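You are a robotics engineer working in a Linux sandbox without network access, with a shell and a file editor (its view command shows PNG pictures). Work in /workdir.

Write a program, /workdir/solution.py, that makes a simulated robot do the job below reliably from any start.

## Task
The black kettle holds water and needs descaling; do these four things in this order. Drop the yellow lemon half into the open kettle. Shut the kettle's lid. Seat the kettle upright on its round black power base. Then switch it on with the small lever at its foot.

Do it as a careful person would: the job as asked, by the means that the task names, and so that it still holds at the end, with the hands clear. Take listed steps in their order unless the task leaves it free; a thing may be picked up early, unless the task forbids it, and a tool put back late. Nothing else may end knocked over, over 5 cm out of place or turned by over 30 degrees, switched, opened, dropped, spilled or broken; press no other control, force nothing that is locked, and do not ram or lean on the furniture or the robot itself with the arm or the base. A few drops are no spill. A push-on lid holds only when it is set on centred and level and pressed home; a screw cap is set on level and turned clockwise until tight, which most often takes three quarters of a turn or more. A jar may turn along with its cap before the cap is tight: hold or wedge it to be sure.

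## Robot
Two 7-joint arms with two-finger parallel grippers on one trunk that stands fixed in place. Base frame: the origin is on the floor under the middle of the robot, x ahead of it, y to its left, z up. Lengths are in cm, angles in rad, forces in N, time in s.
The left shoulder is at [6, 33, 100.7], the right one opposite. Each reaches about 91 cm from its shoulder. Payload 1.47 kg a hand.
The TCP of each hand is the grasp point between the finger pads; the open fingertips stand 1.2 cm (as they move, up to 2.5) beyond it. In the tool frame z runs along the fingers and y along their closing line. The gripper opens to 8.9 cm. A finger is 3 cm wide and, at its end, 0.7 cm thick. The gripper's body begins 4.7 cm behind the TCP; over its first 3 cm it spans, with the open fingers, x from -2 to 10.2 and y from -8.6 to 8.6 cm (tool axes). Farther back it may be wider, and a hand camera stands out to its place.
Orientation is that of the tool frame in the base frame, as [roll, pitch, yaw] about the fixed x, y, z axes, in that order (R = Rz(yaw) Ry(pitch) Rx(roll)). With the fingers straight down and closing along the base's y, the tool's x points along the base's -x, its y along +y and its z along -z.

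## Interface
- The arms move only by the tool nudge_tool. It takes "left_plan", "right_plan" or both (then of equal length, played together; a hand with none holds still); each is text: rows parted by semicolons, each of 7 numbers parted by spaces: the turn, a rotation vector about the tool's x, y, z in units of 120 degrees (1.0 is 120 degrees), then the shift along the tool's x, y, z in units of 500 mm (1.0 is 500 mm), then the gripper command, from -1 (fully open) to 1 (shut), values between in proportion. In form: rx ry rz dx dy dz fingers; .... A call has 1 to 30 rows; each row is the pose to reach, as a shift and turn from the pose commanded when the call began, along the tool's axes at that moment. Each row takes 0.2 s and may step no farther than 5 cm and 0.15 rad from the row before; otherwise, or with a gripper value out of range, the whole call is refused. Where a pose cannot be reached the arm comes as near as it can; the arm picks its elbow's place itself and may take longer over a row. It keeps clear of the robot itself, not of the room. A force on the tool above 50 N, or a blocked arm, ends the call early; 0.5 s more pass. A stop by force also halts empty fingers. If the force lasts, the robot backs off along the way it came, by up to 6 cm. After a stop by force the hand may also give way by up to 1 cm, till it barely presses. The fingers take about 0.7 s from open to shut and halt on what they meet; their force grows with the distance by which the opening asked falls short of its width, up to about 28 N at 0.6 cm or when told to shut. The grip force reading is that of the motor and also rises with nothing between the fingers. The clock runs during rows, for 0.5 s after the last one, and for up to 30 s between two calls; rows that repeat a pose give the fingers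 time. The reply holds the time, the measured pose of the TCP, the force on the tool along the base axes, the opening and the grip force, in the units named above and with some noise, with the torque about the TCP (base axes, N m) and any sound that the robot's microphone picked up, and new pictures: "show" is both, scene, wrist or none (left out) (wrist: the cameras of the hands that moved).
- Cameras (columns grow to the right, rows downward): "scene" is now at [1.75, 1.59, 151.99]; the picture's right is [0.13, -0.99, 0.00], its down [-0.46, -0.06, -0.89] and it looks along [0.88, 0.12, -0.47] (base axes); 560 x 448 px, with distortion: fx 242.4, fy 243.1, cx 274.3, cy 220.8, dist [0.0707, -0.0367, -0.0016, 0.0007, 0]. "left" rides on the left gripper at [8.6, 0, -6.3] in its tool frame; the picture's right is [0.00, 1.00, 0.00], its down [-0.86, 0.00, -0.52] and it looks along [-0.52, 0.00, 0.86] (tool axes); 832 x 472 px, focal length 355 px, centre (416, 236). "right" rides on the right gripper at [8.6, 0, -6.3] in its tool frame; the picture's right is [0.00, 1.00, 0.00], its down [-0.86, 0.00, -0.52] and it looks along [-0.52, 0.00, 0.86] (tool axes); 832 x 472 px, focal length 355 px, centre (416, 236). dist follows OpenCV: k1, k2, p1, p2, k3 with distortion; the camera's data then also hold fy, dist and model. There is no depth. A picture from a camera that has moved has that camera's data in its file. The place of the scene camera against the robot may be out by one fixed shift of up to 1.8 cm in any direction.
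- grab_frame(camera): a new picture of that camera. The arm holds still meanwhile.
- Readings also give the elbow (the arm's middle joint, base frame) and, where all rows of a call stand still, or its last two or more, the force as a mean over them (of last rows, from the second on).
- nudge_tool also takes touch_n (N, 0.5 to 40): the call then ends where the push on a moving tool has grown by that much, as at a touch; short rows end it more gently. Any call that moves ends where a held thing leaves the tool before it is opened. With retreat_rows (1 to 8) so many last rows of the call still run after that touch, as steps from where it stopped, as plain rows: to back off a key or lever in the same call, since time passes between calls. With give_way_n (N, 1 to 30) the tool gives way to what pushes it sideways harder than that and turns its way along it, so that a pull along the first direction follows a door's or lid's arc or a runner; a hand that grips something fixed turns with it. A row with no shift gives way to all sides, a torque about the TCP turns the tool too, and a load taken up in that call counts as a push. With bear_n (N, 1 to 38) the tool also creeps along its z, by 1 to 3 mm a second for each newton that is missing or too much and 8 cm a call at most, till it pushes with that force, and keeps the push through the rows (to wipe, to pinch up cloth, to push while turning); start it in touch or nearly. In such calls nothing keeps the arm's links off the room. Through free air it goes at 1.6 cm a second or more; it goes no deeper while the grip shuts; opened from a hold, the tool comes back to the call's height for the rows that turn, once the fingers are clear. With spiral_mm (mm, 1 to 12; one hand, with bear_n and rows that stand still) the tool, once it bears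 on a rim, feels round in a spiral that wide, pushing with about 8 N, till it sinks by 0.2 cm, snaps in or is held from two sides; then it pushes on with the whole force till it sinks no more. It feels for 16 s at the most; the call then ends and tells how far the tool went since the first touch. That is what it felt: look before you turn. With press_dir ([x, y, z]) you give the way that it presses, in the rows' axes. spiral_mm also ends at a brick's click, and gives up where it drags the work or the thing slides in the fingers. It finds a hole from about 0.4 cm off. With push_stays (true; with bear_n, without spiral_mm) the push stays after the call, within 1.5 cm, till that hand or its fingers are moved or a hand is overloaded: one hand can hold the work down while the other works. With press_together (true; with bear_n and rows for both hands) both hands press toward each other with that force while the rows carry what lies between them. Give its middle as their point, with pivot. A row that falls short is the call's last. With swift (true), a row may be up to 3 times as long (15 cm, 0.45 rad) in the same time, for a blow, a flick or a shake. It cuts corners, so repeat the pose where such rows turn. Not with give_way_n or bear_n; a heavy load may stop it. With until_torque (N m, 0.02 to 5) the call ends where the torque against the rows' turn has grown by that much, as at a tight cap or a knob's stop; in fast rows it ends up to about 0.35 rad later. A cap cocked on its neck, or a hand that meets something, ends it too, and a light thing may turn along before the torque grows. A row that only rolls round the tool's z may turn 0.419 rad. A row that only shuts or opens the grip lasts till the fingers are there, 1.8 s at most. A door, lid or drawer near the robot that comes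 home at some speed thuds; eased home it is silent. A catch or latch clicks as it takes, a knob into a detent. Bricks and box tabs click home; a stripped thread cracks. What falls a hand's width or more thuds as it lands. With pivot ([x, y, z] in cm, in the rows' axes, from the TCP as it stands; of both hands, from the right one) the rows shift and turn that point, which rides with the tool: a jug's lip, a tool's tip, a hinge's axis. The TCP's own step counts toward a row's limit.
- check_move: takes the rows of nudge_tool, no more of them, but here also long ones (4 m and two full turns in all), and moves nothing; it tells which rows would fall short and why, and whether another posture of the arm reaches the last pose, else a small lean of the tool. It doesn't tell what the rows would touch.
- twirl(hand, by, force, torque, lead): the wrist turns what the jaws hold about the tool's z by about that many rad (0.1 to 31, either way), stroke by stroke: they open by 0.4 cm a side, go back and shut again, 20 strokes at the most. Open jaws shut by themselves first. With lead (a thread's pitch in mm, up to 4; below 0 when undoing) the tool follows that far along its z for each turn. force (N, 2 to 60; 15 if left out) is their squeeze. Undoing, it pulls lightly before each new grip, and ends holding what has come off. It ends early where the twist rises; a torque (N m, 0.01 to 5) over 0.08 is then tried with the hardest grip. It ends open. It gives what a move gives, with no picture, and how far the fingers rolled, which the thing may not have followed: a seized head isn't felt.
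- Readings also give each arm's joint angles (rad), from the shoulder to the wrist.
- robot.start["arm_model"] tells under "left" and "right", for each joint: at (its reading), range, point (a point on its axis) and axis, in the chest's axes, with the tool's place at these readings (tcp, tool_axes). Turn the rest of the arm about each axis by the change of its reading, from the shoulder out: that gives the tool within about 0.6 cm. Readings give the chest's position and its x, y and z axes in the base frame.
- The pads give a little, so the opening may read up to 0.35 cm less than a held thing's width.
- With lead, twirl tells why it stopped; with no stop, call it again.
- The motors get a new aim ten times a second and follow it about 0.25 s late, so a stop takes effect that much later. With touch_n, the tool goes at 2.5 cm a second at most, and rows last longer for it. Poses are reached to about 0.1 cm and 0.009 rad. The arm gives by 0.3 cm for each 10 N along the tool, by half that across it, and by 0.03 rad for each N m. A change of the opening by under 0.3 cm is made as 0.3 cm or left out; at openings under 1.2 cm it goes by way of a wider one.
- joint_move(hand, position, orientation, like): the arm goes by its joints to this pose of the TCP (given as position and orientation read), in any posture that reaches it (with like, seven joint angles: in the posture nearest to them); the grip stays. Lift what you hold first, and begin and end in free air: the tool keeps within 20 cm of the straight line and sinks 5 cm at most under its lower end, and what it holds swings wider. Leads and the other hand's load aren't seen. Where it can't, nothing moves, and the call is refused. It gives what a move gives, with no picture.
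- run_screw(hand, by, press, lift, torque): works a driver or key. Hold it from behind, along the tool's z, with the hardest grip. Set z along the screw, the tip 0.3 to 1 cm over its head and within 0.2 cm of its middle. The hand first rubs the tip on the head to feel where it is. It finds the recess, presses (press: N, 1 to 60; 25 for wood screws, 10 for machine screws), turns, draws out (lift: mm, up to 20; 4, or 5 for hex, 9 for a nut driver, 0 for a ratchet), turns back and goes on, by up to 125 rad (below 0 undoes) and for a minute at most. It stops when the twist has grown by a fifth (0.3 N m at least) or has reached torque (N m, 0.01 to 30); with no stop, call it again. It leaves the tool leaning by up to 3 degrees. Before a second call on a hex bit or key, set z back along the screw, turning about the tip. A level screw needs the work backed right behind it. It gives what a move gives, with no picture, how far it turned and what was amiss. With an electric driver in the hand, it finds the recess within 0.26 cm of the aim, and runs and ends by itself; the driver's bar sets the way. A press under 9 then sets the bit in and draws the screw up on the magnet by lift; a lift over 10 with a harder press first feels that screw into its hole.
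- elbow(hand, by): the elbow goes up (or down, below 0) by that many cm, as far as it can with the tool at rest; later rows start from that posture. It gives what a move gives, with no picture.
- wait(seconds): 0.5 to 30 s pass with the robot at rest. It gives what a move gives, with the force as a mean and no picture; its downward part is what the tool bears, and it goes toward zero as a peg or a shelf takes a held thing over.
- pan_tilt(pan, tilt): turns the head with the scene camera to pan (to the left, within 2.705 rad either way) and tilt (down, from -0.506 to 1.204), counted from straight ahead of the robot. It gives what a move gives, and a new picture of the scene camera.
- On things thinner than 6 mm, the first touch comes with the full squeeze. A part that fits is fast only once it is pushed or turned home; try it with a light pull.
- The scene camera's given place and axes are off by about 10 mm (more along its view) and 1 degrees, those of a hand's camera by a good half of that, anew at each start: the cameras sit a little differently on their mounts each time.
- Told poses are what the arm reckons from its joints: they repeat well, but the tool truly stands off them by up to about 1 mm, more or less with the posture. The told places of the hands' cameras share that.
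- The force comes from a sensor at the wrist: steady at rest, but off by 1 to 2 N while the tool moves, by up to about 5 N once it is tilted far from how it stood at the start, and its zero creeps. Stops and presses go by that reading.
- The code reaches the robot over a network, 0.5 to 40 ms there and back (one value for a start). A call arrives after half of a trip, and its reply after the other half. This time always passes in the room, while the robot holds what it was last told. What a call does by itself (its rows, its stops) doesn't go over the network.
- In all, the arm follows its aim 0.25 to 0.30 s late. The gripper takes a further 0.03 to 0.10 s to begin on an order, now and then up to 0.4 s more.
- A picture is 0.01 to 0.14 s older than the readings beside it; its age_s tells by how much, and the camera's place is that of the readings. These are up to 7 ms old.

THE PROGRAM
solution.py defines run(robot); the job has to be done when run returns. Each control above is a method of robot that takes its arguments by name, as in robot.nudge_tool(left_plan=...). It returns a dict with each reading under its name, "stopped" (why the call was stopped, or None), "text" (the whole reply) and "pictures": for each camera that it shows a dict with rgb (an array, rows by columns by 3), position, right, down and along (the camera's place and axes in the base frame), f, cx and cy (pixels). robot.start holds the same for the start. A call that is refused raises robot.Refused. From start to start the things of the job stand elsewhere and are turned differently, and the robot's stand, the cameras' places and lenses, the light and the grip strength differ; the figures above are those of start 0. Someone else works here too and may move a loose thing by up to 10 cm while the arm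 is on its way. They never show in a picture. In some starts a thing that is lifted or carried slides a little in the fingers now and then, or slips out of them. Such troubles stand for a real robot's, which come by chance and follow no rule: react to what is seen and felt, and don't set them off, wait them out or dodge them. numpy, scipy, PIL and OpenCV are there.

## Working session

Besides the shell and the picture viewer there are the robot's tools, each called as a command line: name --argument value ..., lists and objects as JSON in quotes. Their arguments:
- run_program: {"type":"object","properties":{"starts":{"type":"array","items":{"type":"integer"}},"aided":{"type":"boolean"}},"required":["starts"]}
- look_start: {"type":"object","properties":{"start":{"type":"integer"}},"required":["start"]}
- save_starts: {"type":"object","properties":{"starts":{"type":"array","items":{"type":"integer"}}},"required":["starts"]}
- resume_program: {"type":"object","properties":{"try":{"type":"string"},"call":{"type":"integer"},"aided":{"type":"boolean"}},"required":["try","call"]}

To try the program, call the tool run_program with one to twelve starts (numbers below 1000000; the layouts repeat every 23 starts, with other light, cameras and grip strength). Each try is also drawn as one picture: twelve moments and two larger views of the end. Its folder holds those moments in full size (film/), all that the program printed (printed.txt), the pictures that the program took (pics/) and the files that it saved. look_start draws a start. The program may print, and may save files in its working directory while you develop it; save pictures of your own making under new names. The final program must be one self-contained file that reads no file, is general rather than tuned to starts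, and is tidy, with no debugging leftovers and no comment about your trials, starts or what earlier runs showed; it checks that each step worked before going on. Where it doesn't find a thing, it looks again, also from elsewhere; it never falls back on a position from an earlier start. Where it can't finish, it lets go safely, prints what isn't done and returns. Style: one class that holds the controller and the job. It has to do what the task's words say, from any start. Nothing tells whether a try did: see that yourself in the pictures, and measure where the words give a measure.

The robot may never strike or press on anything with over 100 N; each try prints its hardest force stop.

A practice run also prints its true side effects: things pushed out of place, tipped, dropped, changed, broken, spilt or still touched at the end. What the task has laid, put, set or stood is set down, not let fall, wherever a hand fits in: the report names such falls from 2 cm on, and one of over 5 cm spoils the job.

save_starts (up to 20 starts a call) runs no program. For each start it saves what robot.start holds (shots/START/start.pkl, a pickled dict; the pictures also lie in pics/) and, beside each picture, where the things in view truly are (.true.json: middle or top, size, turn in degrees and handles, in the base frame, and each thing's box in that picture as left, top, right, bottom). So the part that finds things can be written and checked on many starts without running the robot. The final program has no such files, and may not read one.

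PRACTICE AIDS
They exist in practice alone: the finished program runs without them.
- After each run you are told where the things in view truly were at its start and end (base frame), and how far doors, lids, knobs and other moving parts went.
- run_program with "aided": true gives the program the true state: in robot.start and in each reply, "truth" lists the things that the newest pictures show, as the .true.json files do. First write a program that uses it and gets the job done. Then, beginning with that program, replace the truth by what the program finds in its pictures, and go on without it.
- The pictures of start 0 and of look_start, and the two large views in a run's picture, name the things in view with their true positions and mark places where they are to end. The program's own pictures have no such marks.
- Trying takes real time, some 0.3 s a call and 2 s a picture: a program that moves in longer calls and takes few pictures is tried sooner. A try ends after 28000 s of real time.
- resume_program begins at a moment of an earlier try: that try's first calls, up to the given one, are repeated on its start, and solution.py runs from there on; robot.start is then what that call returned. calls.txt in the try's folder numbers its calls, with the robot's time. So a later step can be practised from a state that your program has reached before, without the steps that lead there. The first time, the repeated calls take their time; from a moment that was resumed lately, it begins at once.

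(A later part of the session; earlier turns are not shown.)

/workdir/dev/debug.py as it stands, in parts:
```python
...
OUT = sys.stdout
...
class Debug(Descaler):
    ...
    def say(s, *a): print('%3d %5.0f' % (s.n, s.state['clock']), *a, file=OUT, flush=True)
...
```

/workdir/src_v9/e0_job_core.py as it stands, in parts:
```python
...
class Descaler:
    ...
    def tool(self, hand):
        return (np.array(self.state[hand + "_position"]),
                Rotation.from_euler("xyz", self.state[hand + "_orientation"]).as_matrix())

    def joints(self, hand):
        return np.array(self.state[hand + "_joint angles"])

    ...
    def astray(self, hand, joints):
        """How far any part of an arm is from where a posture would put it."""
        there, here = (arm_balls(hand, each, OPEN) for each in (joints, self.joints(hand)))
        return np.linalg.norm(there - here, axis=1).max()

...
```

```bash
cd /workdir && cat src/g_job_steps.py
```

```text
    # ---------------------------------------------------------------- the job

    def route(self, plan):
        """A plan's route, for the things as they were last seen."""
        return plan.builder(self.poses, plan.hand, plan.draw)

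    def stops(self, plan):
        return [(plan.hand, stop.point[0], stop.axes[0]) for stop in self.route(plan).stops]

    def approach(self, plan):
        """Brings the hand to a route's entry, watching the things; returns the route's stops."""
        if plan.cost >= FORBIDDEN:
            raise Setback("no hand finds a route")
        hand, route, before = plan.hand, self.route(plan), dict(self.poses)
        self.travel(OTHER[hand], self.rest[OTHER[hand]])
        if hand != self.lemon_hand():
            self.grip(hand, route.stops[1].gap)
        self.travel(hand, plan.joints)
        for k in (0, 1):
            self.way_out = self.stops(plan)[:k]
            self.move(*self.stops(plan)[k])
            if self.look(route.thing):
                raise Setback(f"the {route.thing} is lost from sight")
            for name, pose in before.items():
                if differ(name, self.poses[name], pose):
                    raise Setback(f"the {name} has been moved")
        stops = self.stops(plan)
        self.move(*stops[1])
        self.way_out = [stops[1], stops[0]]
        return stops

    def back_out(self):
        while self.way_out:
            self.move(*self.way_out.pop(0))

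    def short_of(self, hand, point, axes):
        return np.linalg.norm(self.remaining(hand, point, axes)[1])

    def take_lemon(self):
        plans = [(self.plan(take_route, hand), self.plan(drop_route, hand)) for hand in HANDS]
        take, drop = min(plans, key=lambda pair: pair[0].cost + pair[1].cost)
        if max(take.cost, drop.cost) >= FORBIDDEN:
            self.rearrange()
            return
        stops = self.approach(take)
        self.feel(*stops[2], force=6)
        self.grip(take.hand, LEMON_GRIP)
        self.lemon_way = take.joints, stops
        if not self.lemon_hand():
            self.grip(take.hand, OPEN)
            raise Setback("the fingers missed the lemon")
        del self.poses["lemon"]
        self.fell_over_mouth = False
        self.way_out = stops[3:]
        self.back_out()

    def put_back_lemon(self):
        joints, stops = self.lemon_way
        self.travel(self.lemon_hand(), joints)
        self.way_out = [stops[1], stops[0]]
        self.move(*stops[1])
        self.feel(*stops[2], force=4)
        self.grip(stops[2][0], OPEN)

    def release_lemon(self, hand):
        plan = self.plan(drop_route, hand)
        if plan.cost >= FORBIDDEN:
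            self.put_back_lemon()
            raise Setback(f"the {hand} hand does not reach the kettle's mouth")
        try:
            self.feel(*self.approach(plan)[2], force=5)
            if self.look("kettle") or self.short_of(*self.stops(plan)[2]) > 1.2:
                raise Setback("the lemon is not over the kettle's mouth")
            self.grip(hand, LEMON_FREE)
        finally:
            off_middle = np.linalg.norm(self.tool(hand)[0][:2] - self.poses["kettle"][:2])
            self.fell_over_mouth = not self.lemon_hand() and off_middle < 8
        self.call("wait", seconds=1.0)
        self.look()
        self.lemon_inside = self.lemon_shows_inside()

    def open_lid(self):
        """Raises a lid that has fallen shut too soon, as far as it goes with little force."""
        if self.lemon_hand():
            self.put_back_lemon()
            return
        plan = self.best_plan(knob_route)
        if plan.cost >= FORBIDDEN:
            self.rearrange()
            return
        hand, stops = plan.hand, self.approach(plan)
        self.feel(*stops[2], force=5)
        self.grip(hand, 0.0)
        for stop in stops[3:-1]:
            if self.gap(hand) < 0.5 or self.feel(*stop, force=10):
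                break
        self.grip(hand, KNOB_FREE)
        point, axes = self.tool(hand)
        self.way_out, self.lid = [(hand, point - 7 * axes[:, 2], axes)], "open"
        self.back_out()

    def drop_lemon(self):
        if self.lid != "open":
            self.open_lid()
            return
        if not self.lemon_hand():
            if self.find("lemon") or not self.survey("lemon"):
                self.take_lemon()
            elif self.fell_over_mouth:
                self.lemon_inside = True
            else:
                raise Setback("the lemon is not to be seen")
        if self.lemon_hand():
            self.release_lemon(self.lemon_hand())

    def borne(self):
        """How much of the held kettle's weight the hand bears."""
        return -self.push(self.hold.hand)[2]

    def give_way(self, hand):
        """Follows the push on a hand in small steps until little of it is left."""
        for _ in range(8):
            push = self.push(hand) @ self.tool(hand)[1]
            if np.linalg.norm(push) > 2.8:
                self.rows(hand, np.zeros((2, 3)), np.tile(0.2 * unit(push), (2, 1)))

    def bring(self, origin, yaw, pace):
        """Moves the held kettle to a place, upright; stops if it meets something or slips."""
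        axes = rot_z(yaw) @ self.hold.axes.T
        force = 7.5 + np.clip(KETTLE_WEIGHT - self.borne(), 0, KETTLE_WEIGHT)
        self.move(self.hold.hand, origin - axes @ self.hold.offset, axes, pace, touch_n=force)
        self.follow_hand()

    def hover(self, origin, yaw, pace):
        """Brings the held kettle to a place; what it sags or slides is made up for first."""
        for attempt in range(6):
            kettle = self.poses["kettle"]
            try:
                self.bring(np.r_[kettle[:2], origin[2]], kettle[3], pace=0.8)
                self.bring(origin, yaw, pace)
            except Setback as setback:
                self.look()
                if attempt > 3 or "blocked" in str(setback) or self.borne() < KETTLE_WEIGHT / 2:
                    raise
                continue
            self.look()
            kettle = self.poses["kettle"]
            if abs(kettle[2] - origin[2]) + 8 * np.hypot(*kettle[4:]) < 0.7 or attempt > 1:
                break
        if origin[2] > COUNTER_TOP + 3 and self.borne() < KETTLE_WEIGHT - 3:
            raise Setback("the kettle has slipped in the fingers")

    def take_kettle(self, plan):
        hand, grasp = plan.hand, self.approach(plan)[2]
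        opening = self.asked[hand]
        self.tare(hand)
        self.feel(*grasp, force=6)
        if self.short_of(*grasp) > 0.8:
            raise Setback("the fingers ran into the kettle")
        self.grip(hand, 0.0)
        if not max(opening - 3.6, 0.2) < self.gap(hand) < opening - 1.5:
            self.let_go(plan)
            raise Setback("the fingers missed their hold on the kettle")
        self.note_hold(hand)

    def carry(self, plan):
        """Lifts or slides the kettle along a planned route and lets go of it at the end."""
        self.take_kettle(plan)
        try:
            path = [(origin[0], yaw[0]) for origin, yaw in self.route(plan).path]
            if aloft(path[0][0]):
                self.lift_along(plan, path)
            else:
                self.move(*self.stops(plan)[-3], pace=1.0, touch_n=12)
        finally:
            self.set_down(plan.hand)
            self.let_go(plan)

    def lift_along(self, plan, path):
        """Takes the held kettle through the air to just above its goal, watching the base."""
        first, before, lifted = self.hold, dict(self.poses), path[0]
        try:
            for k in range(len(path) - 1):
                self.hover(*path[k], pace=1.5)
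                if np.linalg.norm(self.hold.offset - first.offset) > 4:
                    raise Setback("the kettle hangs askew in the fingers")
                scene = dict(self.poses, kettle=before["kettle"])
                route = plan.builder(scene, plan.hand, plan.draw)
                path = [(origin[0], yaw[0]) for origin, yaw in route.path]
                if (differ("base", scene["base"], before["base"])
                        and self.hand_cost(plan.hand, route, scene)[0] >= FORBIDDEN):
                    raise Setback("the base has been moved")
            (above, _), (goal, yaw) = path[-2:]
            self.bring(goal + min(above[2] - goal[2], 1.3) * UP, yaw, pace=0.8)
        except Setback:
            self.take_back(*lifted, goal=path[-1][0])
            raise

    def take_back(self, origin, yaw, goal):
        """Returns a kettle whose way was cut short, so that it is not left on the base's edge."""
        self.look()
        for _ in range(3):
            kettle = self.poses["kettle"]
            at_an_end = min(np.linalg.norm(kettle[:2] - end[:2]) for end in (origin, goal)) < 1.2
            if at_an_end or self.gap(self.hold.hand) < 0.2:
                return
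            with suppress(Setback):
                self.hover(np.r_[kettle[:2], origin[2]], kettle[3], pace=0.8)
                self.hover(origin, yaw, pace=1.5)

    def set_down(self, hand):
        """Lowers the held kettle until the hand no longer bears it."""
        point, axes = self.tool(hand)
        if self.borne() > 6:
            self.feel(hand, point - 5 * UP, axes, force=self.borne() - 4, pace=0.15)
        self.give_way(hand)
        self.follow_hand()
        self.hold = None

    def let_go(self, plan):
        """Opens the fingers and draws them off the kettle without taking it along."""
        hand, gap = plan.hand, self.route(plan).stops[2].gap
        for opening in (gap, gap, OPEN, OPEN):
            self.grip(hand, opening)
            self.look()
            gate, entry, grasp = self.stops(plan)[:3]
            self.way_out = [entry, gate]
            self.feel(*grasp, force=4)
            self.give_way(hand)
            if not self.feel(*entry, force=4) and np.linalg.norm(self.push(hand)) < 3.5:
                return

    def rearrange(self):
        """Moves the kettle on the counter so that the hands get at it better."""
        self.shifts += 1
        if self.shifts > 7:
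            raise Setback("no place for the kettle helps the hands")
        holds = [handle_hold]
        if self.apart("kettle", "base") > ON_BASE:
            holds += [tow_hold, rim_hold] if self.lid == "open" else [tow_hold]
        self.carry(self.best_plan(*(partial(shift_route, hold) for hold in holds)))

    def shut_lid(self):
        # Only an open kettle can be taken by its rim, so it is put to rights first.
        plan = self.best_plan(lid_route)
        if max(plan.cost, self.seating_plan().cost) >= (7 if self.shifts < 3 else FORBIDDEN):
            self.rearrange()
            return
        stops = self.approach(plan)
        self.feel(*stops[2], force=8)
        self.way_out, self.lid = stops[3:], "shut"
        self.back_out()

    def seated(self):
        """Whether the kettle is over its base with all of its foot down in the dish."""
        heights = placed(self.poses["kettle"], FOOT)[:, 2] - COUNTER_TOP - SEAT_HEIGHT
        return self.apart("kettle", "base") < 1.5 and np.abs(heights).max() < 0.45

    def seat_kettle(self):
        self.switched_on, slant = False, None
        # A kettle that stands in the dish and yet does not sit may have the cord under it.
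        if self.apart("kettle", "base") < 5:
            if not self.slants:
                raise Setback("the kettle will not sit down in the dish")
            slant = self.slants.pop(0)
        plan = self.seating_plan(slant)
        if plan.cost < FORBIDDEN:
            self.carry(plan)
        else:
            self.rearrange()

    def switch_on(self):
        plan = self.best_plan(lever_route)
        if plan.cost >= FORBIDDEN:
            self.seat_kettle()
            return
        hand, point, axes = self.approach(plan)[2]
        self.sounds = ""
        self.feel(hand, point - 0.8 * UP, axes, force=5, pace=0.2)
        self.back_out()
        self.look()
        self.switched_on = self.lamp_glow() > 90 or "click" in self.sounds

    def undone(self):
        """The steps that are still to do, in their order, by what was last seen and heard."""
        steps = [("drop the lemon into the kettle", self.drop_lemon, self.lemon_inside),
                 ("shut the lid", self.shut_lid, self.lid == "shut"),
                 ("seat the kettle on its base", self.seat_kettle, self.seated()),
                 ("switch the kettle on", self.switch_on, self.switched_on)]
        return [(words, step) for words, step, done in steps if not done]

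    def retire(self):
        """Lets go of what is still held and takes the arms away."""
        try:
            self.back_out()
            if self.lemon_hand():
                self.put_back_lemon()
                self.back_out()
            for hand in HANDS:
                self.travel(hand, self.rest[hand])
        except Setback as setback:
            print(f"Setback: {setback}.")

    def run(self):
        """Takes stock and does the first step that is not done, until none is left."""
        for _ in range(20):
            try:
                self.back_out()
                missing = self.survey("kettle", "base", *{"counter"} - set(self.poses))
                if missing:
                    raise Setback(f"the {missing[0]} is not to be seen")
                if not self.undone():
                    print("Done.")
                    return
                words, step = self.undone()[0]
                print(f"Next: {words}.")
                step()
            except (Setback, ValueError) as setback:
                print(f"Setback: {setback}.")
        self.retire()
        print("Not done:", "; ".join(words for words, _ in self.undone()))


def run(robot):
    Descaler(robot).run()
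```

```bash
cd /workdir && cat src/e0_job_core.py; cat src/dd_routes.py
```

```text
class Setback(Exception):
    """A step did not go as meant; it is begun anew."""


class Descaler:
    """Sees the kitchen, plans the arms' routes and does the job."""

    def __init__(self, robot):
        self.robot = robot
        self.state = dict(robot.start)
        self.asked = {hand: OPEN for hand in HANDS}
        self.rest = {hand: REST for hand in HANDS}
        self.sounds = ""
        self.random = np.random.default_rng(0)
        self.mounts = np.zeros(6 * len(CAMERAS))
        self.mount_trust = MOUNT_TRUST
        self.sights = {}
        self.fingers_seen = {hand: 0.42 for hand in HANDS}
        self.views = []
        self.poses = {}
        self.lid = "open"
        self.hold = None
        self.idle = {hand: [] for hand in HANDS}
        self.way_out = []
        self.lemon_way = None
        self.fell_over_mouth = False
        self.lemon_inside = False
        self.switched_on = False
        self.shifts = 0
        self.slants = [0.0, 1.1, -1.1, 0.0]

    # ---------------------------------------------------------------- moving

    def call(self, control, **arguments):
        try:
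            reply = getattr(self.robot, control)(**arguments)
        except self.robot.Refused as refusal:
            raise Setback(f"{control} was refused: {refusal}") from refusal
        self.state.update(reply)
        lines = reply["text"].splitlines()
        self.sounds += "".join(line for line in lines if line.startswith("heard"))
        return reply

    def tool(self, hand):
        return (np.array(self.state[hand + "_position"]),
                Rotation.from_euler("xyz", self.state[hand + "_orientation"]).as_matrix())

    def joints(self, hand):
        return np.array(self.state[hand + "_joint angles"])

    def gap(self, hand):
        return self.state[hand + "_finger_gap"]

    def force(self, hand):
        return np.array(self.state[hand + "_ft_force"])

    def tare(self, hand):
        """Notes where a hand points in free air, and what its force sensor reads meanwhile."""
        self.idle[hand].append(np.r_[self.tool(hand)[1][:, 2], self.force(hand)])

    def push(self, hand):
        """The force on a hand, less what its sensor reads in free air when it points that way."""
        last = self.idle[hand][-1]
        ways, forces = np.hsplit(self.idle[hand] - last, 2)
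        slope = np.linalg.solve(ways.T @ ways + 0.03 * np.eye(3), ways.T @ forces)
        return self.force(hand) - last[3:] - (self.tool(hand)[1][:, 2] - last[:3]) @ slope

    def lemon_hand(self):
        """The hand that holds the lemon, if one does."""
        for hand in HANDS:
            if self.asked[hand] == LEMON_GRIP and self.gap(hand) > LEMON_GRIP + 0.15:
                return hand
        return None

    def rows(self, hand, turns, shifts, **options):
        """Plays turns and shifts in the tool's axes; returns why the arm was stopped, if it was."""
        fingers = np.full(len(turns), 1 - 2 * self.asked[hand] / OPEN)
        table = np.c_[turns / (2 * np.pi / 3), shifts / 50, fingers]
        text = "; ".join(" ".join(f"{value:.5f}" for value in row) for row in table)
        return self.call("nudge_tool", **{hand + "_plan": text}, **options)["stopped"]

    def grip(self, hand, gap):
        if gap != self.asked[hand] or abs(gap - self.gap(hand)) > 0.5:
            self.asked[hand] = gap
            self.rows(hand, np.zeros((3, 3)), np.zeros((3, 3)))

    def remaining(self, hand, point, axes):
        """The turn and the shift, in the tool's axes, that take it to a pose."""
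        here, frame = self.tool(hand)
        return rotvec(frame.T @ axes), (point - here) @ frame

    def move(self, hand, point, axes, pace=3.0, **options):
        """Takes the tool through free air along a straight line, at about pace cm a row."""
        for attempt in range(8):
            turn, shift = self.remaining(hand, point, axes)
            miss = max(np.linalg.norm(shift), 30 * np.linalg.norm(turn))
            if miss < 0.25 + 0.15 * attempt:
                return
            part = min(1.0, 27 * pace / miss)
            count = math.ceil(part * miss / pace) + 1
            shares = part * (1 - np.cos(np.pi * np.r_[1:count + 1, count] / count))[:, None] / 2
            stopped = self.rows(hand, shares * turn, shares * shift, **options)
            if stopped or np.linalg.norm(self.force(hand)) > 24:
                raise Setback(stopped or f"the {hand} hand presses on something")
        raise Setback(f"the {hand} arm falls short")

    def feel(self, hand, point, axes, force, pace=0.5):
        """Takes the tool slowly toward a pose; tells whether it met something on the way."""
        for _ in range(2):
            turn, shift = self.remaining(hand, point, axes)
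            miss = max(np.linalg.norm(shift), 30 * np.linalg.norm(turn))
            if miss > 0.3:
                count = min(math.ceil(miss / pace), 29)
                shares = np.r_[1:count + 1, count][:, None] / count
                if self.rows(hand, shares * turn, shares * shift, touch_n=force):
                    return True
        return False

    def astray(self, hand, joints):
        """How far any part of an arm is from where a posture would put it."""
        there, here = (arm_balls(hand, each, OPEN) for each in (joints, self.joints(hand)))
        return np.linalg.norm(there - here, axis=1).max()

    def travel(self, hand, goal):
        """Takes an arm by its joints to a posture, round whatever is in the way."""
        for attempt in range(6):
            if self.astray(hand, goal) < 4 + attempt:
                return
            for joints in self.legs(hand, goal):
                point, axes = (each[6] for each in chain(hand, joints))
                angles = Rotation.from_matrix(axes).as_euler("xyz")
                try:
                    reply = self.call("joint_move", hand=hand, position=point.tolist(),
                                      orientation=angles.tolist(), like=joints.tolist())
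                except Setback:
                    break
                if reply["stopped"]:
                    raise Setback(reply["stopped"])
                self.tare(hand)
                if self.astray(hand, joints) > 6:
                    break
        if np.linalg.norm(self.tool(hand)[0] - chain(hand, goal)[0][6]) > 3:
            raise Setback(f"the {hand} arm finds no way")

# A route is a row of tool poses for one piece of the job: a gate that is clear of everything, an
# entry close to the thing, the pose in touch with it, and what follows. Its free choices come from
# draws between 0 and 1, so that many variants can be built and rated at once.
Stop = namedtuple("Stop", "point axes gap touch", defaults=[False])
Route = namedtuple("Route", "thing stops cost path", defaults=[None])
Plan = namedtuple("Plan", "cost hand builder draw joints")
Hold = namedtuple("Hold", "hand offset axes")
CHOICES = 8
FORBIDDEN = 100.0
LEMON_WIDTH = 5.3
LEMON_GRIP = 3.7
LEMON_FREE = 7.5
# The spot of the pads, in the tool's frame, that takes the lemon: 0.75 inside their lowest corner.
LEMON_SPOT = np.array([-0.75, 0.0, 1.4])
KNOB_FREE = 5.0
CARRY_HEIGHT = 4.2
PLOUGH_HEIGHT = 2.55
SHIFT_HEIGHT = 1.1
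YAWS = np.linspace(-np.pi, np.pi, 24, endpoint=False)


def spread(draws, *ranges):
    return [low + (high - low) * draws[:, k] for k, (low, high) in enumerate(ranges)]


def vectors(x, y, z):
    return np.stack(np.broadcast_arrays(x, y, z), -1)


def shortfall(value, least, plenty):
    """A cost that is 0 with plenty and 1 at the least, and forbids anything less."""
    share = np.maximum(plenty - value, 0) / (plenty - least)
    return np.where(share > 1, FORBIDDEN + 3 * share, share ** 2)


def inside_counter(scene, points):
    """How far points lie inside the edges of the free counter top."""
    x, y, _ = np.moveaxis((points - scene["counter"][:3]) @ axes_of(scene["counter"]), -1, 0)
    return np.minimum(np.minimum(x, y), SINK_BEGINS - y)


def take_route(scene, hand, draws):
    """Takes the lemon as low as the counter allows, where its sides are upright, and raises it."""
    lemon = np.r_[placed(scene["lemon"], 0.6 * UP)[:2], COUNTER_TOP]
    swing, pitch, rise, back = spread(draws, (-1.7, 1.7), (0.2, 1.5), (8, 20), (0, 16))
    azimuth = bearing(lemon - SHOULDER[hand]) + swing
    axes = aim(azimuth, pitch)
    ahead = rot_z(azimuth)[..., 0]
    height = 0.15 + 0.75 * (np.cos(pitch) + np.sin(pitch))
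    grasp = lemon + height[:, None] * UP - axes @ LEMON_SPOT
    raised = grasp + rise[:, None] * UP - back[:, None] * ahead
    stops = [Stop(grasp - 13 * axes[..., 2] + 6 * UP, axes, OPEN),
             Stop(grasp - 7 * axes[..., 2], axes, OPEN), Stop(grasp, axes, OPEN, True),
             Stop(grasp + 2 * UP, axes, LEMON_WIDTH, True), Stop(raised, axes, LEMON_WIDTH)]
    off_counter = np.maximum(12 - inside_counter(scene, raised), 0)
    on_cut_face = (axes[..., 1] @ axes_of(scene["lemon"])[:, 2]) ** 2
    return Route("lemon", stops, (pitch - 0.9) ** 2 + 0.1 * off_counter + 8 * on_cut_face)


def drop_route(scene, hand, draws):
    """Holds the lemon over the kettle's mouth, as low as the open lid lets it."""
    kettle = scene["kettle"]
    swing, pitch, back, extra = spread(draws, (-2.0, 2.0), (0.1, 1.5), (0, 8), (-4, 10))
    extra = np.maximum(extra, 0)
    axes = aim(bearing(kettle[:3] - SHOULDER[hand]) + swing, pitch)
    lowest = placed(kettle, [-0.8, 0, 21.8]) - axes @ LEMON_SPOT
    stops = [Stop(lowest + 14 * UP - back[:, None] * axes[..., 2], axes, LEMON_WIDTH),
             Stop(lowest + (6 + 0.6 * extra[:, None]) * UP, axes, LEMON_FREE),
             Stop(lowest + extra[:, None] * UP, axes, LEMON_FREE)]
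    return Route("kettle", stops, (pitch - 0.85) ** 2 + 0.5 * extra)


def lid_route(scene, hand, draws):
    """Tips the lid over with the shut fingers, from behind."""
    kettle = scene["kettle"]
    swing, pitch, side = spread(draws, (-1.8, 1.8), (0.15, 1.4), (-3.8, 3.8))
    axes = aim(bearing(kettle[:3] - SHOULDER[hand]) + swing, pitch)
    behind, ahead = (placed(kettle, vectors(x, side, 27.6)) - 1.8 * axes[..., 2] for x in (11, 2))
    stops = [Stop(behind - 5 * axes[..., 2] + 8 * UP, axes, 0.0), Stop(behind, axes, 0.0),
             Stop(ahead, axes, 0.0, True), Stop(ahead + 8 * UP, axes, 0.0)]
    # The fingers should point at the lid's back or along it, not reach over its edge.
    over = np.maximum(axes[..., 2] @ axes_of(kettle)[:, 0], 0)
    return Route("kettle", stops, 0.1 * side ** 2 + 4 * over ** 2)


def knob_route(scene, hand, draws):
    """Takes the shut lid by its knob and swings it up about its hinge."""
    kettle = scene["kettle"]
    swing, pitch = spread(draws, (-1.8, 1.8), (0.3, 1.5))
    axes = aim(bearing(kettle[:3] - SHOULDER[hand]) + swing, pitch)
    spot = vectors(-0.8 * np.cos(pitch), 0, 1.7)
    grasp = placed(kettle, HINGE + HINGE_TO_KNOB) - (axes @ spot[..., None])[..., 0]
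    hinge = placed(kettle, HINGE)

    def stop(angle, back=0):
        turn = rot(angle * axes_of(kettle)[:, 1])
        point = hinge + (grasp - back * axes[..., 2] - hinge) @ turn.T
        return Stop(point, turn @ axes, KNOB_FREE, not back)

    stops = [stop(0, 14), stop(0, 6), *map(stop, np.linspace(0, LID_OPEN, 7)), stop(LID_OPEN, 7)]
    return Route("kettle", stops, (pitch - 0.9) ** 2)


def lever_route(scene, hand, draws):
    """Presses the lever with the lowest corner of the shut fingers."""
    kettle = scene["kettle"]
    swing, pitch = spread(draws, (-1.7, 1.7), (0.35, 1.3))
    lever = placed(kettle, LEVER)
    axes = aim(bearing(lever - SHOULDER[hand]) + swing, pitch)
    touch = lever - 2.5 * axes[..., 2] + 1.4 * axes[..., 0]
    outward = rot_z(kettle[3] + LEVER_ANGLE)[:, 0]
    stops = [Stop(touch - 9 * axes[..., 2] + 5 * UP + 3 * outward, axes, 0.0),
             Stop(touch + 2.5 * UP, axes, 0.0), Stop(touch - 0.6 * UP, axes, 0.0, True)]
    return Route("kettle", stops, (pitch - 0.7) ** 2)


def handle_hold(side, share, _):
    """The handle lies aslant between the fingers, which jams it against the kettle's weight."""
    axes = aim(side * np.pi / 2, 0.05 + 0.35 * share, side * 0.6)
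    return [12.45, 0, 12] + 0.6 * axes[..., 2], axes, 7.4


def tow_hold(_, share, __):
    """The handle's upper bend is pinched from behind, to slide the kettle over the counter."""
    return np.array([10.3, 0, 17.4]), aim(np.pi, 0.1 + 1.1 * share), 5.0


def rim_hold(side, share, place):
    """The rim of the open kettle is pinched, to slide it over the counter."""
    angle = np.sign(place) * (1.1 + np.abs(place))
    axes = aim(angle + side * np.pi / 2, 0.7 + 0.85 * share)
    return rot_z(angle) @ [5.75, 0, 18.6], axes, 3.5


def kettle_route(scene, draws, hold, waypoints, cost):
    """Grips the kettle, takes it through waypoints (place, height, turn), lets go and backs out."""
    kettle = scene["kettle"]
    side, share, place = spread(draws, (-1, 1), (0, 1), (-1, 1))
    point, axes, gap = hold(np.where(side < 0, -1, 1), share, place)

    def stop(origin, frame, back=0):
        held, tool = origin + (frame @ point[..., None])[..., 0], frame @ axes
        return Stop(held - back * tool[..., 2], tool, gap, not back)

    each = np.zeros(len(draws))
    path = [(vectors(at[..., 0], at[..., 1], COUNTER_TOP + height + each), kettle[3] + turn + each)
            for at, height, turn in [(kettle, waypoints[0][1], 0), *waypoints]]
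    goal, now, then = path[-1][0], axes_of(kettle), rot_z(path[-1][1])
    stops = [stop(kettle[:3] + 7 * UP, now, 12), stop(kettle[:3], now, 7), stop(kettle[:3], now),
             *(stop(origin, rot_z(yaw)) for origin, yaw in path),
             stop(goal, then, 7), stop(goal + 7 * UP, then, 12)]
    return Route("kettle", stops, cost, path)


def seat_route(lever_costs, slant, scene, hand, draws):
    """Carries the kettle onto its base, turned so that the lever can be reached.

    Given a slant from the line to the plug, it comes in that way just over the rim, to plough the
    cord out of the dish.
    """
    kettle, base = scene["kettle"], scene["base"][:3]
    turn, swing = spread(draws[:, 3:], (-2.6, 2.6), (-0.6, 0.6))
    cost = np.interp(kettle[3] + turn, YAWS, lever_costs, period=2 * np.pi) + 0.2 * np.abs(turn)
    if slant is None:
        share = max(1 - 18 / np.linalg.norm(base[:2] - kettle[:2]), 0)
        waypoints = [(kettle[:3] + share * (base - kettle[:3]), CARRY_HEIGHT, share * turn),
                     (base, CARRY_HEIGHT, turn)]
    else:
        heading = bearing(placed(scene["counter"], FITTINGS["plug"][:2] + (0,)) - base) + slant
        entry = base - 13 * rot_z(heading + swing)[..., 0]
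        waypoints = [(entry, CARRY_HEIGHT, turn), (entry, PLOUGH_HEIGHT, turn),
                     ((entry + base) / 2, PLOUGH_HEIGHT, turn), (base, PLOUGH_HEIGHT, turn)]
        cost = cost + 3 * swing ** 2
    return kettle_route(scene, draws, handle_hold, waypoints + [(base, SEAT_HEIGHT, turn)], cost)


def shift_route(hold, scene, hand, draws):
    """Moves the kettle on the counter to where the hands reach it and its handle is handy."""
    kettle = scene["kettle"]
    turn, x, y = spread(draws[:, 3:], (-2.6, 2.6), (-22, 10), (-20, 20))
    goal = np.r_[kettle[:2], COUNTER_TOP] + vectors(x, y, 0) @ rot_z(-bearing(kettle))
    cost = (awkwardness(scene, goal, kettle[3] + turn) + 0.04 * np.hypot(x, y)
            + 3 * (hold is not handle_hold) + 2 * shortfall(inside_counter(scene, goal), 7.5, 10)
            + 2 * shortfall(np.linalg.norm(goal - scene["base"][:3], axis=1), 19, 23))
    height = kettle[2] - COUNTER_TOP + SHIFT_HEIGHT if hold is handle_hold else 0.0
    return kettle_route(scene, draws, hold, [(goal, height, turn), (goal, 0.0, turn)], cost)


def awkwardness(scene, place, yaw):
    """How badly a kettle stands for the hands that are nearest to the base and to the lemon."""
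    carrier, dropper = (min(SHOULDER.values(), key=lambda at: np.linalg.norm(thing[:3] - at))
                        for thing in (scene["base"], scene.get("lemon", scene["base"])))
    near, far = (np.linalg.norm(place - at, axis=-1) for at in (carrier, dropper))
    return (5 * np.abs(wrap(yaw - bearing(carrier - place) - 1.0))
            + 0.3 * np.maximum(np.abs(near - 62) - 6, 0) + 0.3 * np.maximum(far - 76, 0))


def steps_of(stops):
    """Tool poses, gaps and touch marks in small steps along stops, and the step of each stop."""
    steps, marks = [stops[0]], [0]
    for a, b in zip(stops, stops[1:]):
        turn = rotvec(np.swapaxes(a.axes, 1, 2) @ b.axes)
        length = np.linalg.norm(b.point - a.point, axis=1) / 5 + np.linalg.norm(turn, axis=1) / 0.3
        count = int(np.clip(length.max(), 1, 14)) + 1
        for share in np.arange(1, count + 1) / count:
            steps.append(Stop(a.point + share * (b.point - a.point), a.axes @ rot(share * turn),
                              b.gap, b.touch or a.touch and share < 1))
        marks.append(len(steps) - 1)
    points, axes, gaps, touch = zip(*steps)
    return np.stack(points, 1), np.stack(axes, 1), np.array(gaps), np.array(touch), marks
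```

```bash
cd /workdir && cat src/f_job_plan.py; cat dev/q40.py; cat dev/t_carry.py
```

```text
    # ---------------------------------------------------------------- planning

    def rooms(self, hand, balls, frames, other_joints=None):
        """Each ball's distance to each thing, to the counter top and to the rest of the robot."""
        other_joints = self.rest[OTHER[hand]] if other_joints is None else other_joints
        other = arm_balls(OTHER[hand], other_joints, OPEN)[1::2]
        robot = TRUNK + [(x, y, r + 2, z - r - 2, z + r + 2) for x, y, z, r in other]
        rooms = {"robot": clear_of(balls, robot),
                 "top": balls[..., 2] - balls[..., 3] - COUNTER_TOP}
        if not {"kettle", "counter"} <= set(self.poses):
            frames = dict(frames, unseen=(np.zeros(3), rot_z(bearing(self.focus()))))
        for name, (origin, axes) in frames.items():
            own = sized((balls[..., :3] - origin[..., None, :]) @ axes, balls[..., 3:])
            rooms[name] = clear_of(own, POSTS.get(name) or KETTLE_POSTS + LID_POSTS[self.lid])
        return rooms

    def lookout(self, hand, posture, share):
        """A posture turned about the shoulder toward the work, as far as there is room."""
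        turn = wrap(bearing(self.focus() - SHOULDER[hand]) - bearing(AHEAD - SHOULDER[hand]))
        aside = np.linspace(-0.8, 0.8, 17)
        options = posture + np.outer(share * turn + aside, SIGNS[hand] * np.eye(7)[0])
        rooms = self.rooms(hand, arm_balls(hand, options, OPEN), frames_of(self.poses))
        room = np.min([each.min(1) for each in rooms.values()], 0)
        return options[np.argmin(np.abs(aside) + 0.3 * np.maximum(2.5 - room, 0))]

    def hand_cost(self, hand, route, scene):
        """Rates the variants of a route by what the hand and its load meet on the way."""
        points, axes, gaps, touch, marks = steps_of(route.stops)
        frames = frames_of(scene)
        cost = route.cost + 2 * shortfall(-stretch(hand, points, axes).max(1), -64.3, -52)
        if route.path:
            held = np.clip(np.arange(len(gaps)), marks[2], marks[-3])
            turn = axes[:, held] @ np.swapaxes(axes[:, marks[2], None], 2, 3)
            offset = frames["kettle"][0] - points[:, marks[2], None]
            origin = points[:, held] + (turn @ offset[..., None])[..., 0]
            frames["kettle"] = origin, turn @ frames["kettle"][1]
            lifted = (each[:, marks[3]:marks[-4] + 1] for each in frames["kettle"])
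            cost = cost + self.load_cost(hand, scene, *lifted)
        for name, room in self.rooms(hand, hand_balls(points, axes, gaps), frames).items():
            if name in ("top", route.thing):
                room[:, touch, :10] = 99
            cost = cost + 2 * shortfall(room.min((1, 2)), 0.2, 2.5)
        return cost, points, axes, frames

    def load_cost(self, hand, scene, origins, axes):
        """Rates the way of a carried kettle; it may stay as close to things as it begins."""
        centres = origins[..., None, :] + KETTLE_BALLS[:, :3] @ np.swapaxes(axes, -1, -2)
        others = frames_of({name: pose for name, pose in scene.items() if name != "kettle"})
        rooms = self.rooms(hand, sized(centres, KETTLE_BALLS[:, 3:]), others)
        cost = 0.3 * np.maximum(6 - inside_counter(scene, origins).min(1), 0)
        for name in set(rooms) - {"top"}:
            room = rooms[name].min(2)
            cost = cost + 2 * shortfall(room.min(1) + np.maximum(0.8 - room[:, 0], 0), 0.2, 1.4)
        return cost

    def arm_cost(self, hand, joints, points, axes, frames):
        """Rates postures to begin routes from by how the arm fares along them."""
        path, miss = [joints], 0
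        for k in range(1, points.shape[1]):
            joints, off = track(hand, joints, points[:, k], axes[:, k])
            path.append(joints)
            miss = np.maximum(miss, off)
        path = np.stack(path, 1)
        cost = (shortfall(np.minimum(path - LOWEST, HIGHEST - path).min((1, 2)), 0.12, 0.5)
                + shortfall(path[..., 3].min(1), 0.6, 1.3)
                + shortfall(path[..., 1].min(1), -0.95, -0.6)
                + shortfall(-np.abs(np.diff(path, axis=1)).max((1, 2)), -0.55, -0.2)
                + shortfall(-miss, -0.2, -0.1)
                + 0.12 * np.linalg.norm(path[:, 0] - self.rest[hand], axis=1)
                + 8 * droop(hand, path[:, 0]))
        if hand == self.lemon_hand():
            cost = cost + 0.5 * np.linalg.norm(path[:, 0] - self.joints(hand), axis=1)
        kettle = frames["kettle"][0]
        if kettle.ndim > 1:
            torque = shoulder_torque(hand, path, kettle, KETTLE_WEIGHT) * aloft(kettle)
            cost = cost + 2 * shortfall(-torque.max(1), -46.5, -41)
        balls = arm_balls(hand, path, OPEN)[..., :len(ARM_BALLS), :]
        for room in self.rooms(hand, balls, frames).values():
            cost = cost + 2 * shortfall(room.min((1, 2)), 1.0, 5.0)
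        return cost

    def plan(self, builder, hand):
        """The best variant of a route for a hand; it cannot be done if its cost is FORBIDDEN."""
        best = Plan(np.inf, hand, builder, None, None)
        draws = self.random.random((500, CHOICES))
        for scatter in (0.15, 0.08, 0.04, 0.02, 0.0):
            route = builder(self.poses, hand, draws)
            cost, points, axes, frames = self.hand_cost(hand, route, self.poses)
            order = np.argsort(cost + 8 * scatter * self.random.random(len(cost)))[:20]
            starts = [(k, joints) for k in order if cost[k] < FORBIDDEN
                      for joints in self.openings(hand, points[k, 0], axes[k, 0])]
            if starts:
                own, joints = map(np.array, zip(*starts))
                if route.path:
                    frames["kettle"] = [each[own] for each in frames["kettle"]]
                total = cost[own] + self.arm_cost(hand, joints, points[own], axes[own], frames)
                first = total.argmin()
                if total[first] < best.cost:
                    best = Plan(total[first], hand, builder, draws[own[first], None], joints[first])
                order = list(dict.fromkeys(own[np.argsort(total)]))
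            parents = draws[self.random.choice(order[:6], 160)]
            draws = np.clip(parents + self.random.normal(0, scatter, parents.shape), 0, 1)
            if best.cost >= FORBIDDEN:
                draws = np.vstack([draws, self.random.random((300, CHOICES))])
        return best

    def openings(self, hand, point, axes):
        """A few postures that reach a gate with the elbow up and not leaning far back."""
        found = postures(hand, point, axes)
        found = found[(found[:, 1] > -0.8) & (found[:, 1] < 1.75) & (np.abs(found[:, 0]) < 2.2)]
        return self.random.permutation(found)[:16]

    def best_plan(self, *builders):
        return min((self.plan(builder, hand) for builder in builders for hand in HANDS),
                   key=lambda plan: plan.cost)

    def seating_plan(self, slant=None):
        """The best way to seat the kettle, with regard to the press on its lever that follows."""
        costs, draws = [], self.random.random((80, CHOICES))
        seat = self.poses["base"][:3] + SEAT_HEIGHT * UP
        for yaw in YAWS:
            scene = dict(self.poses, kettle=np.r_[seat, yaw, 0, 0])
            costs.append(min(self.hand_cost(hand, lever_route(scene, hand, draws), scene)[0].min()
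                             for hand in HANDS))
        costs = np.where(np.array(costs) < FORBIDDEN, costs, 10 * FORBIDDEN)
        return self.best_plan(partial(seat_route, costs, slant))

    def way_cost(self, hand, ways):
        """Rates ways through postures; one may stay as close to things as it begins."""
        balls = arm_balls(hand, ways, self.gap(hand))
        rooms = self.rooms(hand, balls, frames_of(self.poses), self.joints(OTHER[hand]))
        room = np.min([each.min(2) for each in rooms.values()], 0)
        cost = (np.linalg.norm(np.diff(ways, axis=1), axis=2).sum(1)
                + 8 * (np.maximum(1 - room / 7, 0) ** 2).mean(1) + 30 * droop(hand, ways).mean(1)
                + 20 * np.maximum(np.minimum(room[:, 0], 2.0) - room.min(1), 0)
                + FORBIDDEN * (room.min(1) < np.minimum(room[:, 0], 1.0) - 0.5))
        if hand == self.lemon_hand():
            # The lemon is carried over the counter, and no higher than it has to be.
            lemon = balls[..., len(ARM_BALLS), :3]
            cost += 0.7 * np.maximum(5 - inside_counter(self.poses, lemon), 0).max(1)
            cost += 0.4 * (lemon[..., 2].max(1) - lemon[:, [0, -1], 2].max(1))
        return cost

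    def legs(self, hand, goal):
        """Postures a short leg apart on the clearest of many ways to a goal, each by one corner."""
        start, shares = self.joints(hand), np.linspace(0, 1, 13)[:, None]
        middle = (start + goal) / 2
        reach, rise = self.random.random((2, 200, 1))
        detours = rise * (RAISED - middle) + self.random.normal(0, 0.4, (200, 7))
        corners = middle + reach ** 2 * detours
        for scatter in (0.3, 0.2, 0.1, 0.0):
            corners = np.clip(corners, LOWEST + 0.2, HIGHEST - 0.2)
            corners[:, [1, 3]] = np.maximum(corners[:, [1, 3]], [-0.7, 0.7])
            cost = self.way_cost(hand, np.concatenate(
                [start + shares * (corners[:, None] - start),
                 corners[:, None] + shares[1:] * (goal - corners[:, None])], 1))
            best = corners[np.argsort(cost)[:4]]
            corners = np.vstack([best, self.random.normal(np.repeat(best, 20, 0), scatter)])
        legs = []
        for a, b in ((start, best[0]), (best[0], goal)):
            count = math.ceil(np.abs(b - a).max() / 0.65 + 1e-6)
            legs += [a + (b - a) * k / count for k in range(1, count + 1)]
        return legs if cost.min() < FORBIDDEN else []

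exec(open('/workdir/dev/replay.py').read())
from PIL import Image
P='/workdir/runs/053_start290/pics/'
L=logs('054_start290'); e0=[e for e in L if e['n']==134][0]
def pic(n,c):
    j=json.load(open(P+'%03d_%s.json'%(n,c))); j={k:(np.array(v) if isinstance(v,list) else v) for k,v in j.items()}
    j['rgb']=np.array(Image.open(P+'%03d_%s.png'%(n,c)).convert('RGB')); return j
ref=e0['pics'][1]; st=e0['state']
Rt=Rotation.from_euler('xyz',st['left_orientation']).as_matrix()
Rc=Rt.T@ref['axes']; pc=Rt.T@(ref['position']-np.array(st['left_position']))
t=R(); t.load(e0); t.sights={'all':(t.mount_trust-MOUNT_TRUST,t.mount_trust@t.mounts)}; t.fingers_seen={h:1 for h in HANDS}
t.truth={'kettle base':e0['truth']['kettle base']}
t.say=lambda *a: print(*a)
OUT=sys.stdout
def setup(n,gapl):
    ps=[pic(n,'scene'),pic(n+1,'left'),pic(n+2,'right')]; st={'clock':0}
    for h,p,gap in zip(HANDS,ps[1:],(gapl,8.88)):
        A=np.c_[p['right'],p['down'],p['along']]@Rc.T; U,_,V=np.linalg.svd(A); A=U@V; pt=p['position']-A@pc
        c=postures(h,pt,A); c=c[(c[:,1]>-1)&(c[:,1]<1.8)]; sc=np.zeros(len(c))
        for q in (ps[0],ps[2] if h=='left' else ps[1]):
            v=prepared(q); b=arm_balls(h,c,gap)[:,:13,:3]
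            sc+=sample(-v['black'],project(v,np.zeros(6),b),5.5).sum(1)
        if h=='right' : sc=-np.linalg.norm(c-np.array(e0['state']['right_joint angles']),axis=1)
        st[h+'_joint angles']=c[sc.argmax()]; st[h+'_finger_gap']=gap; st[h+'_position']=pt; st[h+'_orientation']=Rotation.from_matrix(A).as_euler('xyz')
    t.state=st; t.e={'pics':ps}; t.n=n
of=t.fit
def fit(name,*a):
    f=of(name,*a)
    if name=='base': print('     base fit',np.round(f.pose[:2]-[84.5,17.4],1),round(f.support,2))
    return f
t.fit=fit
ims=[]
for n,gap in ((140,8.88),(151,7.4),(155,7.4),(164,4.8),(169,4.8),(174,4.8),(182,7.4),(198,8.88)):
    setup(n,gap)
    if n==164: t.state,s=last,t.state; t.note_hold('left'); t.state=s
    if n==182: t.follow_hand(); t.hold=None
    t.look('kettle'); print('   kettle',t.poses['kettle'],'base',t.poses['base'][:2])
    if n==155:
        last=dict(t.state); A=Rotation.from_euler('xyz',last['left_orientation']).as_matrix(); last['left_position']=last['left_position']+7*A[:,2]
    ims.append(t.draw())
sv('/tmp/a.png',cv2.resize(np.vstack(ims[:4]),None,fx=.75,fy=.75))
exec(open('/workdir/dev/t_plan.py').read().split("def one(s)")[0])
for f in [a for a in sys.argv[1:] if a.endswith('.py')]: exec(open(f).read())
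def one(a):
    s,seed=a
    t=new(S[s]); t.random=np.random.default_rng(seed)
    t.state={}
    for h in HANDS: t.state[h+'_joint angles']=t.rest[h]; t.state[h+'_finger_gap']=8.9
    for _ in range(3):
        a,b=min([(t.plan(take_route,h),t.plan(drop_route,h)) for h in HANDS],key=lambda p:p[0].cost+p[1].cost)
        if max(a.cost,b.cost)<100: break
        shift(t)
    h=a.hand; pts,ax,*_=steps_of(t.route(a).stops); j=a.joints[None]
    for k in range(1,pts.shape[1]): j,_=track(h,j,pts[:,k],ax[:,k])
    t.state[h+'_joint angles']=j[0]; t.state[h+'_finger_gap']=5.2; t.asked[h]=LEMON_GRIP; del t.poses['lemon']
    b=t.plan(drop_route,h); legs=t.legs(h,b.joints)
    if not legs: return s,h,None
    L=np.array([j[0]]+legs); W=np.vstack([np.linspace(p,q,6) for p,q in zip(L,L[1:])])
    P=chain(h,W)[0][:,6]
    rooms=t.rooms(h,arm_balls(h,W,5.2),frames_of(t.poses),t.joints(OTHER[h])); room=np.min([e.min(1) for e in rooms.values()],0)
    return s,h,(P[:,2].max(),P[-1,2],len(legs),room.min(),room[0],inside_counter(t.poses,P).min(),b.cost,np.degrees(0.1+1.4*b.draw[0,1]),max(14*b.draw[0,3]-4,0))
if __name__=='__main__':
    from multiprocessing import Pool
    t0=time.time()
    with Pool(2) as p: R=p.map(one,[(s,seed) for s in range(23) for seed in (1,2)],1)
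    for s in range(23): print(s,' | '.join(h[0]+' top %.0f/%.0f n%d room %.1f(%.1f) in %.0f cost %.1f pitch %.0f ex %.1f'%r if r else 'NO WAY' for k,h,r in R if k==s))
    A=np.array([r for _,_,r in R if r]); print('over',(A[:,0]-A[:,1]).mean(),(A[:,0]-A[:,1]).max(),'legs',A[:,2].mean(),'room',A[:,3].mean(),A[:,3].min(),'cost',A[:,6].mean(),'%.0fs'%(time.time()-t0))
```

```bash
cd /workdir && for s in 312 313 314 315 316 317 318 319 320 321 322 323; do d=runs/061_start$s; n=$(grep -n ' wait' $d/calls.txt | head -1 | cut -d: -f1); echo $s $n $(ls $d/pics/*.png | wc -l); done; grep -n "def lemon_shows_inside" -A22 src/e_job_see.py; head -c 600 runs/061_start317/pics/075_scene.json
```

```text
312 41 94
313 40 96
314 41 93
315 45 93
316 42 74
317 59 91
318 45 74
319 43 94
320 45 102
321 48 94
322 40 94
323 40 80
250:    def lemon_shows_inside(self):
251-        """Whether the last pictures show a yellow spot through the kettle's mouth."""
252-        mouth = placed(self.poses["kettle"], lathe([(5.0, 19.3)]))
253-        for view in self.views:
254-            mask = np.zeros_like(view["robot"])
255-            paint(mask, self.pixels(view, mouth))
256-            blur = 0.4 * pixels_per_cm(view, self.poses["kettle"][:3])
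257-            red, green, blue = cv2.GaussianBlur(np.float32(view["rgb"]), (0, 0), blur)[mask > 0].T
258-            yellow = (np.minimum(red, green) - blue) / (red + green + blue + 8)
259-            if len(yellow) > 50 and yellow.max() - np.median(yellow) > 0.12:
260-                return True
261-        return False
262-
263-    def lamp_glow(self):
264-        """By how much the lever's brightest spot outshines a ring round it in the last pictures."""
265-        steps = np.linspace(-0.9, 0.9, 13)
266-        spots = placed(self.poses["kettle"], box(steps, steps, [-0.4, -0.9]) + LEVER)
267-        rings = spots[:, None] + lathe([(0.95, 0)], count=10)
268-        glow = 0.0
269-        for view in self.views:
270-            blue = cv2.GaussianBlur(view["rgb"][..., 2].astype(np.float32), (0, 0), 0.7)
271-            around = np.sort(sample(blue, self.pixels(view, rings), 255.0))[:, -3]
272-            glow = max(glow, (sample(blue, self.pixels(view, spots)) - around).max())
{"position": [1.06, 1.09, 150.05], "right": [0.0963, -0.9954, 0.0], "down": [-0.602, -0.0582, -0.7964], "along": [0.7927, 0.0767, -0.6048], "f": 249.8, "cx": 274.3, "cy": 220.8, "fy": 250.4, "dist": [0.0707, -0.0367, -0.0016, 0.0007, 0], "model": "radial", "age_s": 0.132}
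```

```bash
cd /workdir && cat dev/mk.sh; cat dev/debug.py | head -120; cat dev/x_open.py
```

```text
#!/bin/sh
# usage: mk.sh [extra files]; builds solution.py from src (plus development extras)
cd /workdir && cat src/a_head.py src/b_arm.py src/c_things.py src/d_see.py src/dd_routes.py src/e0_job_core.py src/e_job_see.py src/f_job_plan.py src/g_job_steps.py "$@" > solution.py && python3 -c "exec(open('solution.py').read())" && wc -l solution.py


import pickle, time
np.set_printoptions(precision=2, suppress=True, linewidth=170)
import sys, builtins
OUT = sys.stdout
def print(*a, **k):
    if not str(a[0]).startswith('Next'): builtins.print(*a, **k)
    if 'file' not in k and OUT is not sys.stdout: builtins.print('>>>>>>>>>', *a, file=OUT, flush=True)
class Debug(Descaler):
    truth = None
    def __init__(s, robot):
        super().__init__(robot); s.truth = {}; s.log = []; s.calls = []; s.n = 0; s.t0=time.process_time()
    def say(s, *a): print('%3d %5.0f' % (s.n, s.state['clock']), *a, file=OUT, flush=True)
    def call(s, control, **k):
        s.n += 1
        try: r = super().call(control, **k)
        except Setback as e: s.say('REFUSED', str(e)[:150]); raise
        for t in r.get('truth') or []: s.truth.setdefault(t['name'], {}).update(t)
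        for l in r['text'].splitlines():
            if l.startswith('heard'): s.say(l)
        s.calls.append((s.n, control, {a: b for a, b in k.items() if 'plan' not in a}, {a: b for a, b in s.state.items() if a not in ('pictures', 'arm_model')}))
        if r['stopped']: s.say('STOP', r['stopped'][:90], s.state['left_ft_force'], s.state['right_ft_force'])
        return r
    def true(s, n):
        T = s.truth
        if n == 'kettle' and n in T:
            k = T[n]; y = math.radians(k['yaw']); return np.array([k['centre'][0]-3.17*math.cos(y), k['centre'][1]-3.17*math.sin(y), k['centre'][2]-9.8, y, 0, 0])
        if n == 'base' and 'kettle base' in T: b = T['kettle base']; return np.array([*(b.get('top') or b['centre'])[:2], 91, 0, 0, 0])
        if n == 'lemon' and 'lemon half' in T: b = T['lemon half']; return np.array([*b['centre'][:2], b['foot_top_z'][0], 0, 0, 0])
    def fit(s, *a):
        f = super().fit(*a); s.sup.append(round(float(f.support), 2)); return f
    sup = []
    def look(s, *names):
        before = dict(poses={k: v.copy() for k, v in s.poses.items()}, mounts=s.mounts.copy(), mount_trust=s.mount_trust.copy(), lid=s.lid, hold=s.hold and tuple(s.hold))
        s.line = ''; r = super().look(*names); s.say('look', s.line)
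        s.log.append(dict(n=s.n, names=names, before=before, truth=pickle.loads(pickle.dumps(s.truth)), state={k: v for k, v in s.state.items() if k not in ('pictures', 'text', 'arm_model')},
                          pics=[{k: v for k, v in w.items() if k not in ('black', 'yellow', 'green', 'red', 'robot')} for w in s.views]))
        return r
    line = ''
    def find(s, n):
        s.sup = []; ok = super().find(n); s.line += f' {n[0].upper()}' + '/'.join('%d' % (100*v) for v in s.sup[:1] + sorted(s.sup[1:])[-1:])
        if not ok: s.line += 'MISS'
        elif s.true(n) is not None:
            d = s.poses[n] - s.true(n)
            if n == 'lemon': d[:3] = placed(s.poses[n], 2.05 * UP) - s.true(n)[:3]; s.line += 'T%d/%d' % (np.degrees(np.hypot(*s.poses[n][4:])), s.truth['lemon half'].get('tilt', -1))
            s.line += '(%.1f %.1f' % (d[0], d[1])
            if n == 'kettle': s.line += ' z%.1f y%.0f t%.1f/%d' % (d[2], np.degrees(wrap(d[3])), np.degrees(np.hypot(*s.poses[n][4:])), s.truth[n]['tilt'])
            s.line += ')'
        else: s.line += str(s.poses[n][:4])
        return ok
    def approach(s, plan):
        b = plan.builder; name = b.__name__ if hasattr(b, '__name__') else b.func.__name__ + getattr(b.args[0], '__name__', '') + str(b.args[1:])
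        s.say('== approach', name, plan.hand, '%.1f' % plan.cost, plan.draw[0, :6] if plan.draw is not None else '')
        return super().approach(plan)
    def grip(s, hand, gap):
        a = s.asked[hand]; super().grip(hand, gap)
        if gap < a and s.gap(hand) > gap + .1: s.say('grip', gap, s.gap(hand), s.state[hand + '_ft_force'], s.state[hand + '_moment'])
    def lid_standing(s):
        v = super().lid_standing(); s.say('lid %.2f' % v); return v
    def lemon_shows_inside(s):
        v = super().lemon_shows_inside(); s.say('inside', v); return v
    def lamp_glow(s):
        v = super().lamp_glow(); s.say('lamp %.0f' % v); return v
    def run(s):
        try: super().run()
        finally:
            s.say('end cpu %.0f' % (time.process_time()-s.t0)); pickle.dump(s.log, open('log.pkl', 'wb')); pickle.dump(s.calls, open('calls.pkl', 'wb'))
def run(robot):
    global OUT; OUT = open('trace.txt', 'w')
    Debug(robot).run()
class X(Debug):
    def call(s, control, **k):
        r = super().call(control, **k)
        if getattr(s, 'loud', 0) and control == 'nudge_tool':
            s.say('  ', *[(h[0], s.gap(h), s.state[h + '_ft_force']) for h in HANDS if s.gap(h) < 8], s.truth.get('kettle lid', {}).get('at'))
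        return r
    def run(s):
        try:
            s.survey('kettle', 'base', 'counter', 'lemon')
            plan = s.best_plan(lid_route)
            stops = s.approach(plan); s.feel(*stops[2], force=8); s.way_out, s.lid = stops[3:], 'shut'; s.back_out()
            for _ in range(2):
                s.survey('kettle', 'base')
                if s.lid == 'open': break
                s.loud = 1
                try: s.open_lid()
                except Setback as e: print('Setback', e)
                s.loud = 0
                s.back_out()
            else: s.survey('kettle', 'base')
            print('lid', s.lid)
        finally:
            pickle.dump(s.calls, open('calls.pkl', 'wb'))
def run(robot):
    global OUT; OUT = open('trace.txt', 'w')
    X(robot).run()
```

```bash
cd /workdir && cat > dev/x_travel.py <<'EOF'
class X(Debug):
    def legs(s, hand, goal):
        r = super().legs(hand, goal)
        s.say('legs', hand, len(r), 'from', s.joints(hand), 'to', goal, 'astray %.1f' % s.astray(hand, goal))
        return r
    def call(s, control, **k):
        r = super().call(control, **k)
        if control == 'joint_move':
            s.say('   jm', k['hand'], np.array(k['like']), '->', s.joints(k['hand']), s.tool(k['hand'])[0], 'astray %.1f' % s.astray(k['hand'], np.array(k['like'])))
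        return r
    def shut_lid(s): raise SystemExit
    def run(s):
        try: super().run()
        except SystemExit: pass
def run(robot):
    global OUT; OUT = open('trace.txt', 'w')
    X(robot).run()
EOF
dev/mk.sh dev/debug.py dev/x_travel.py
```

```text
1708 solution.py
```

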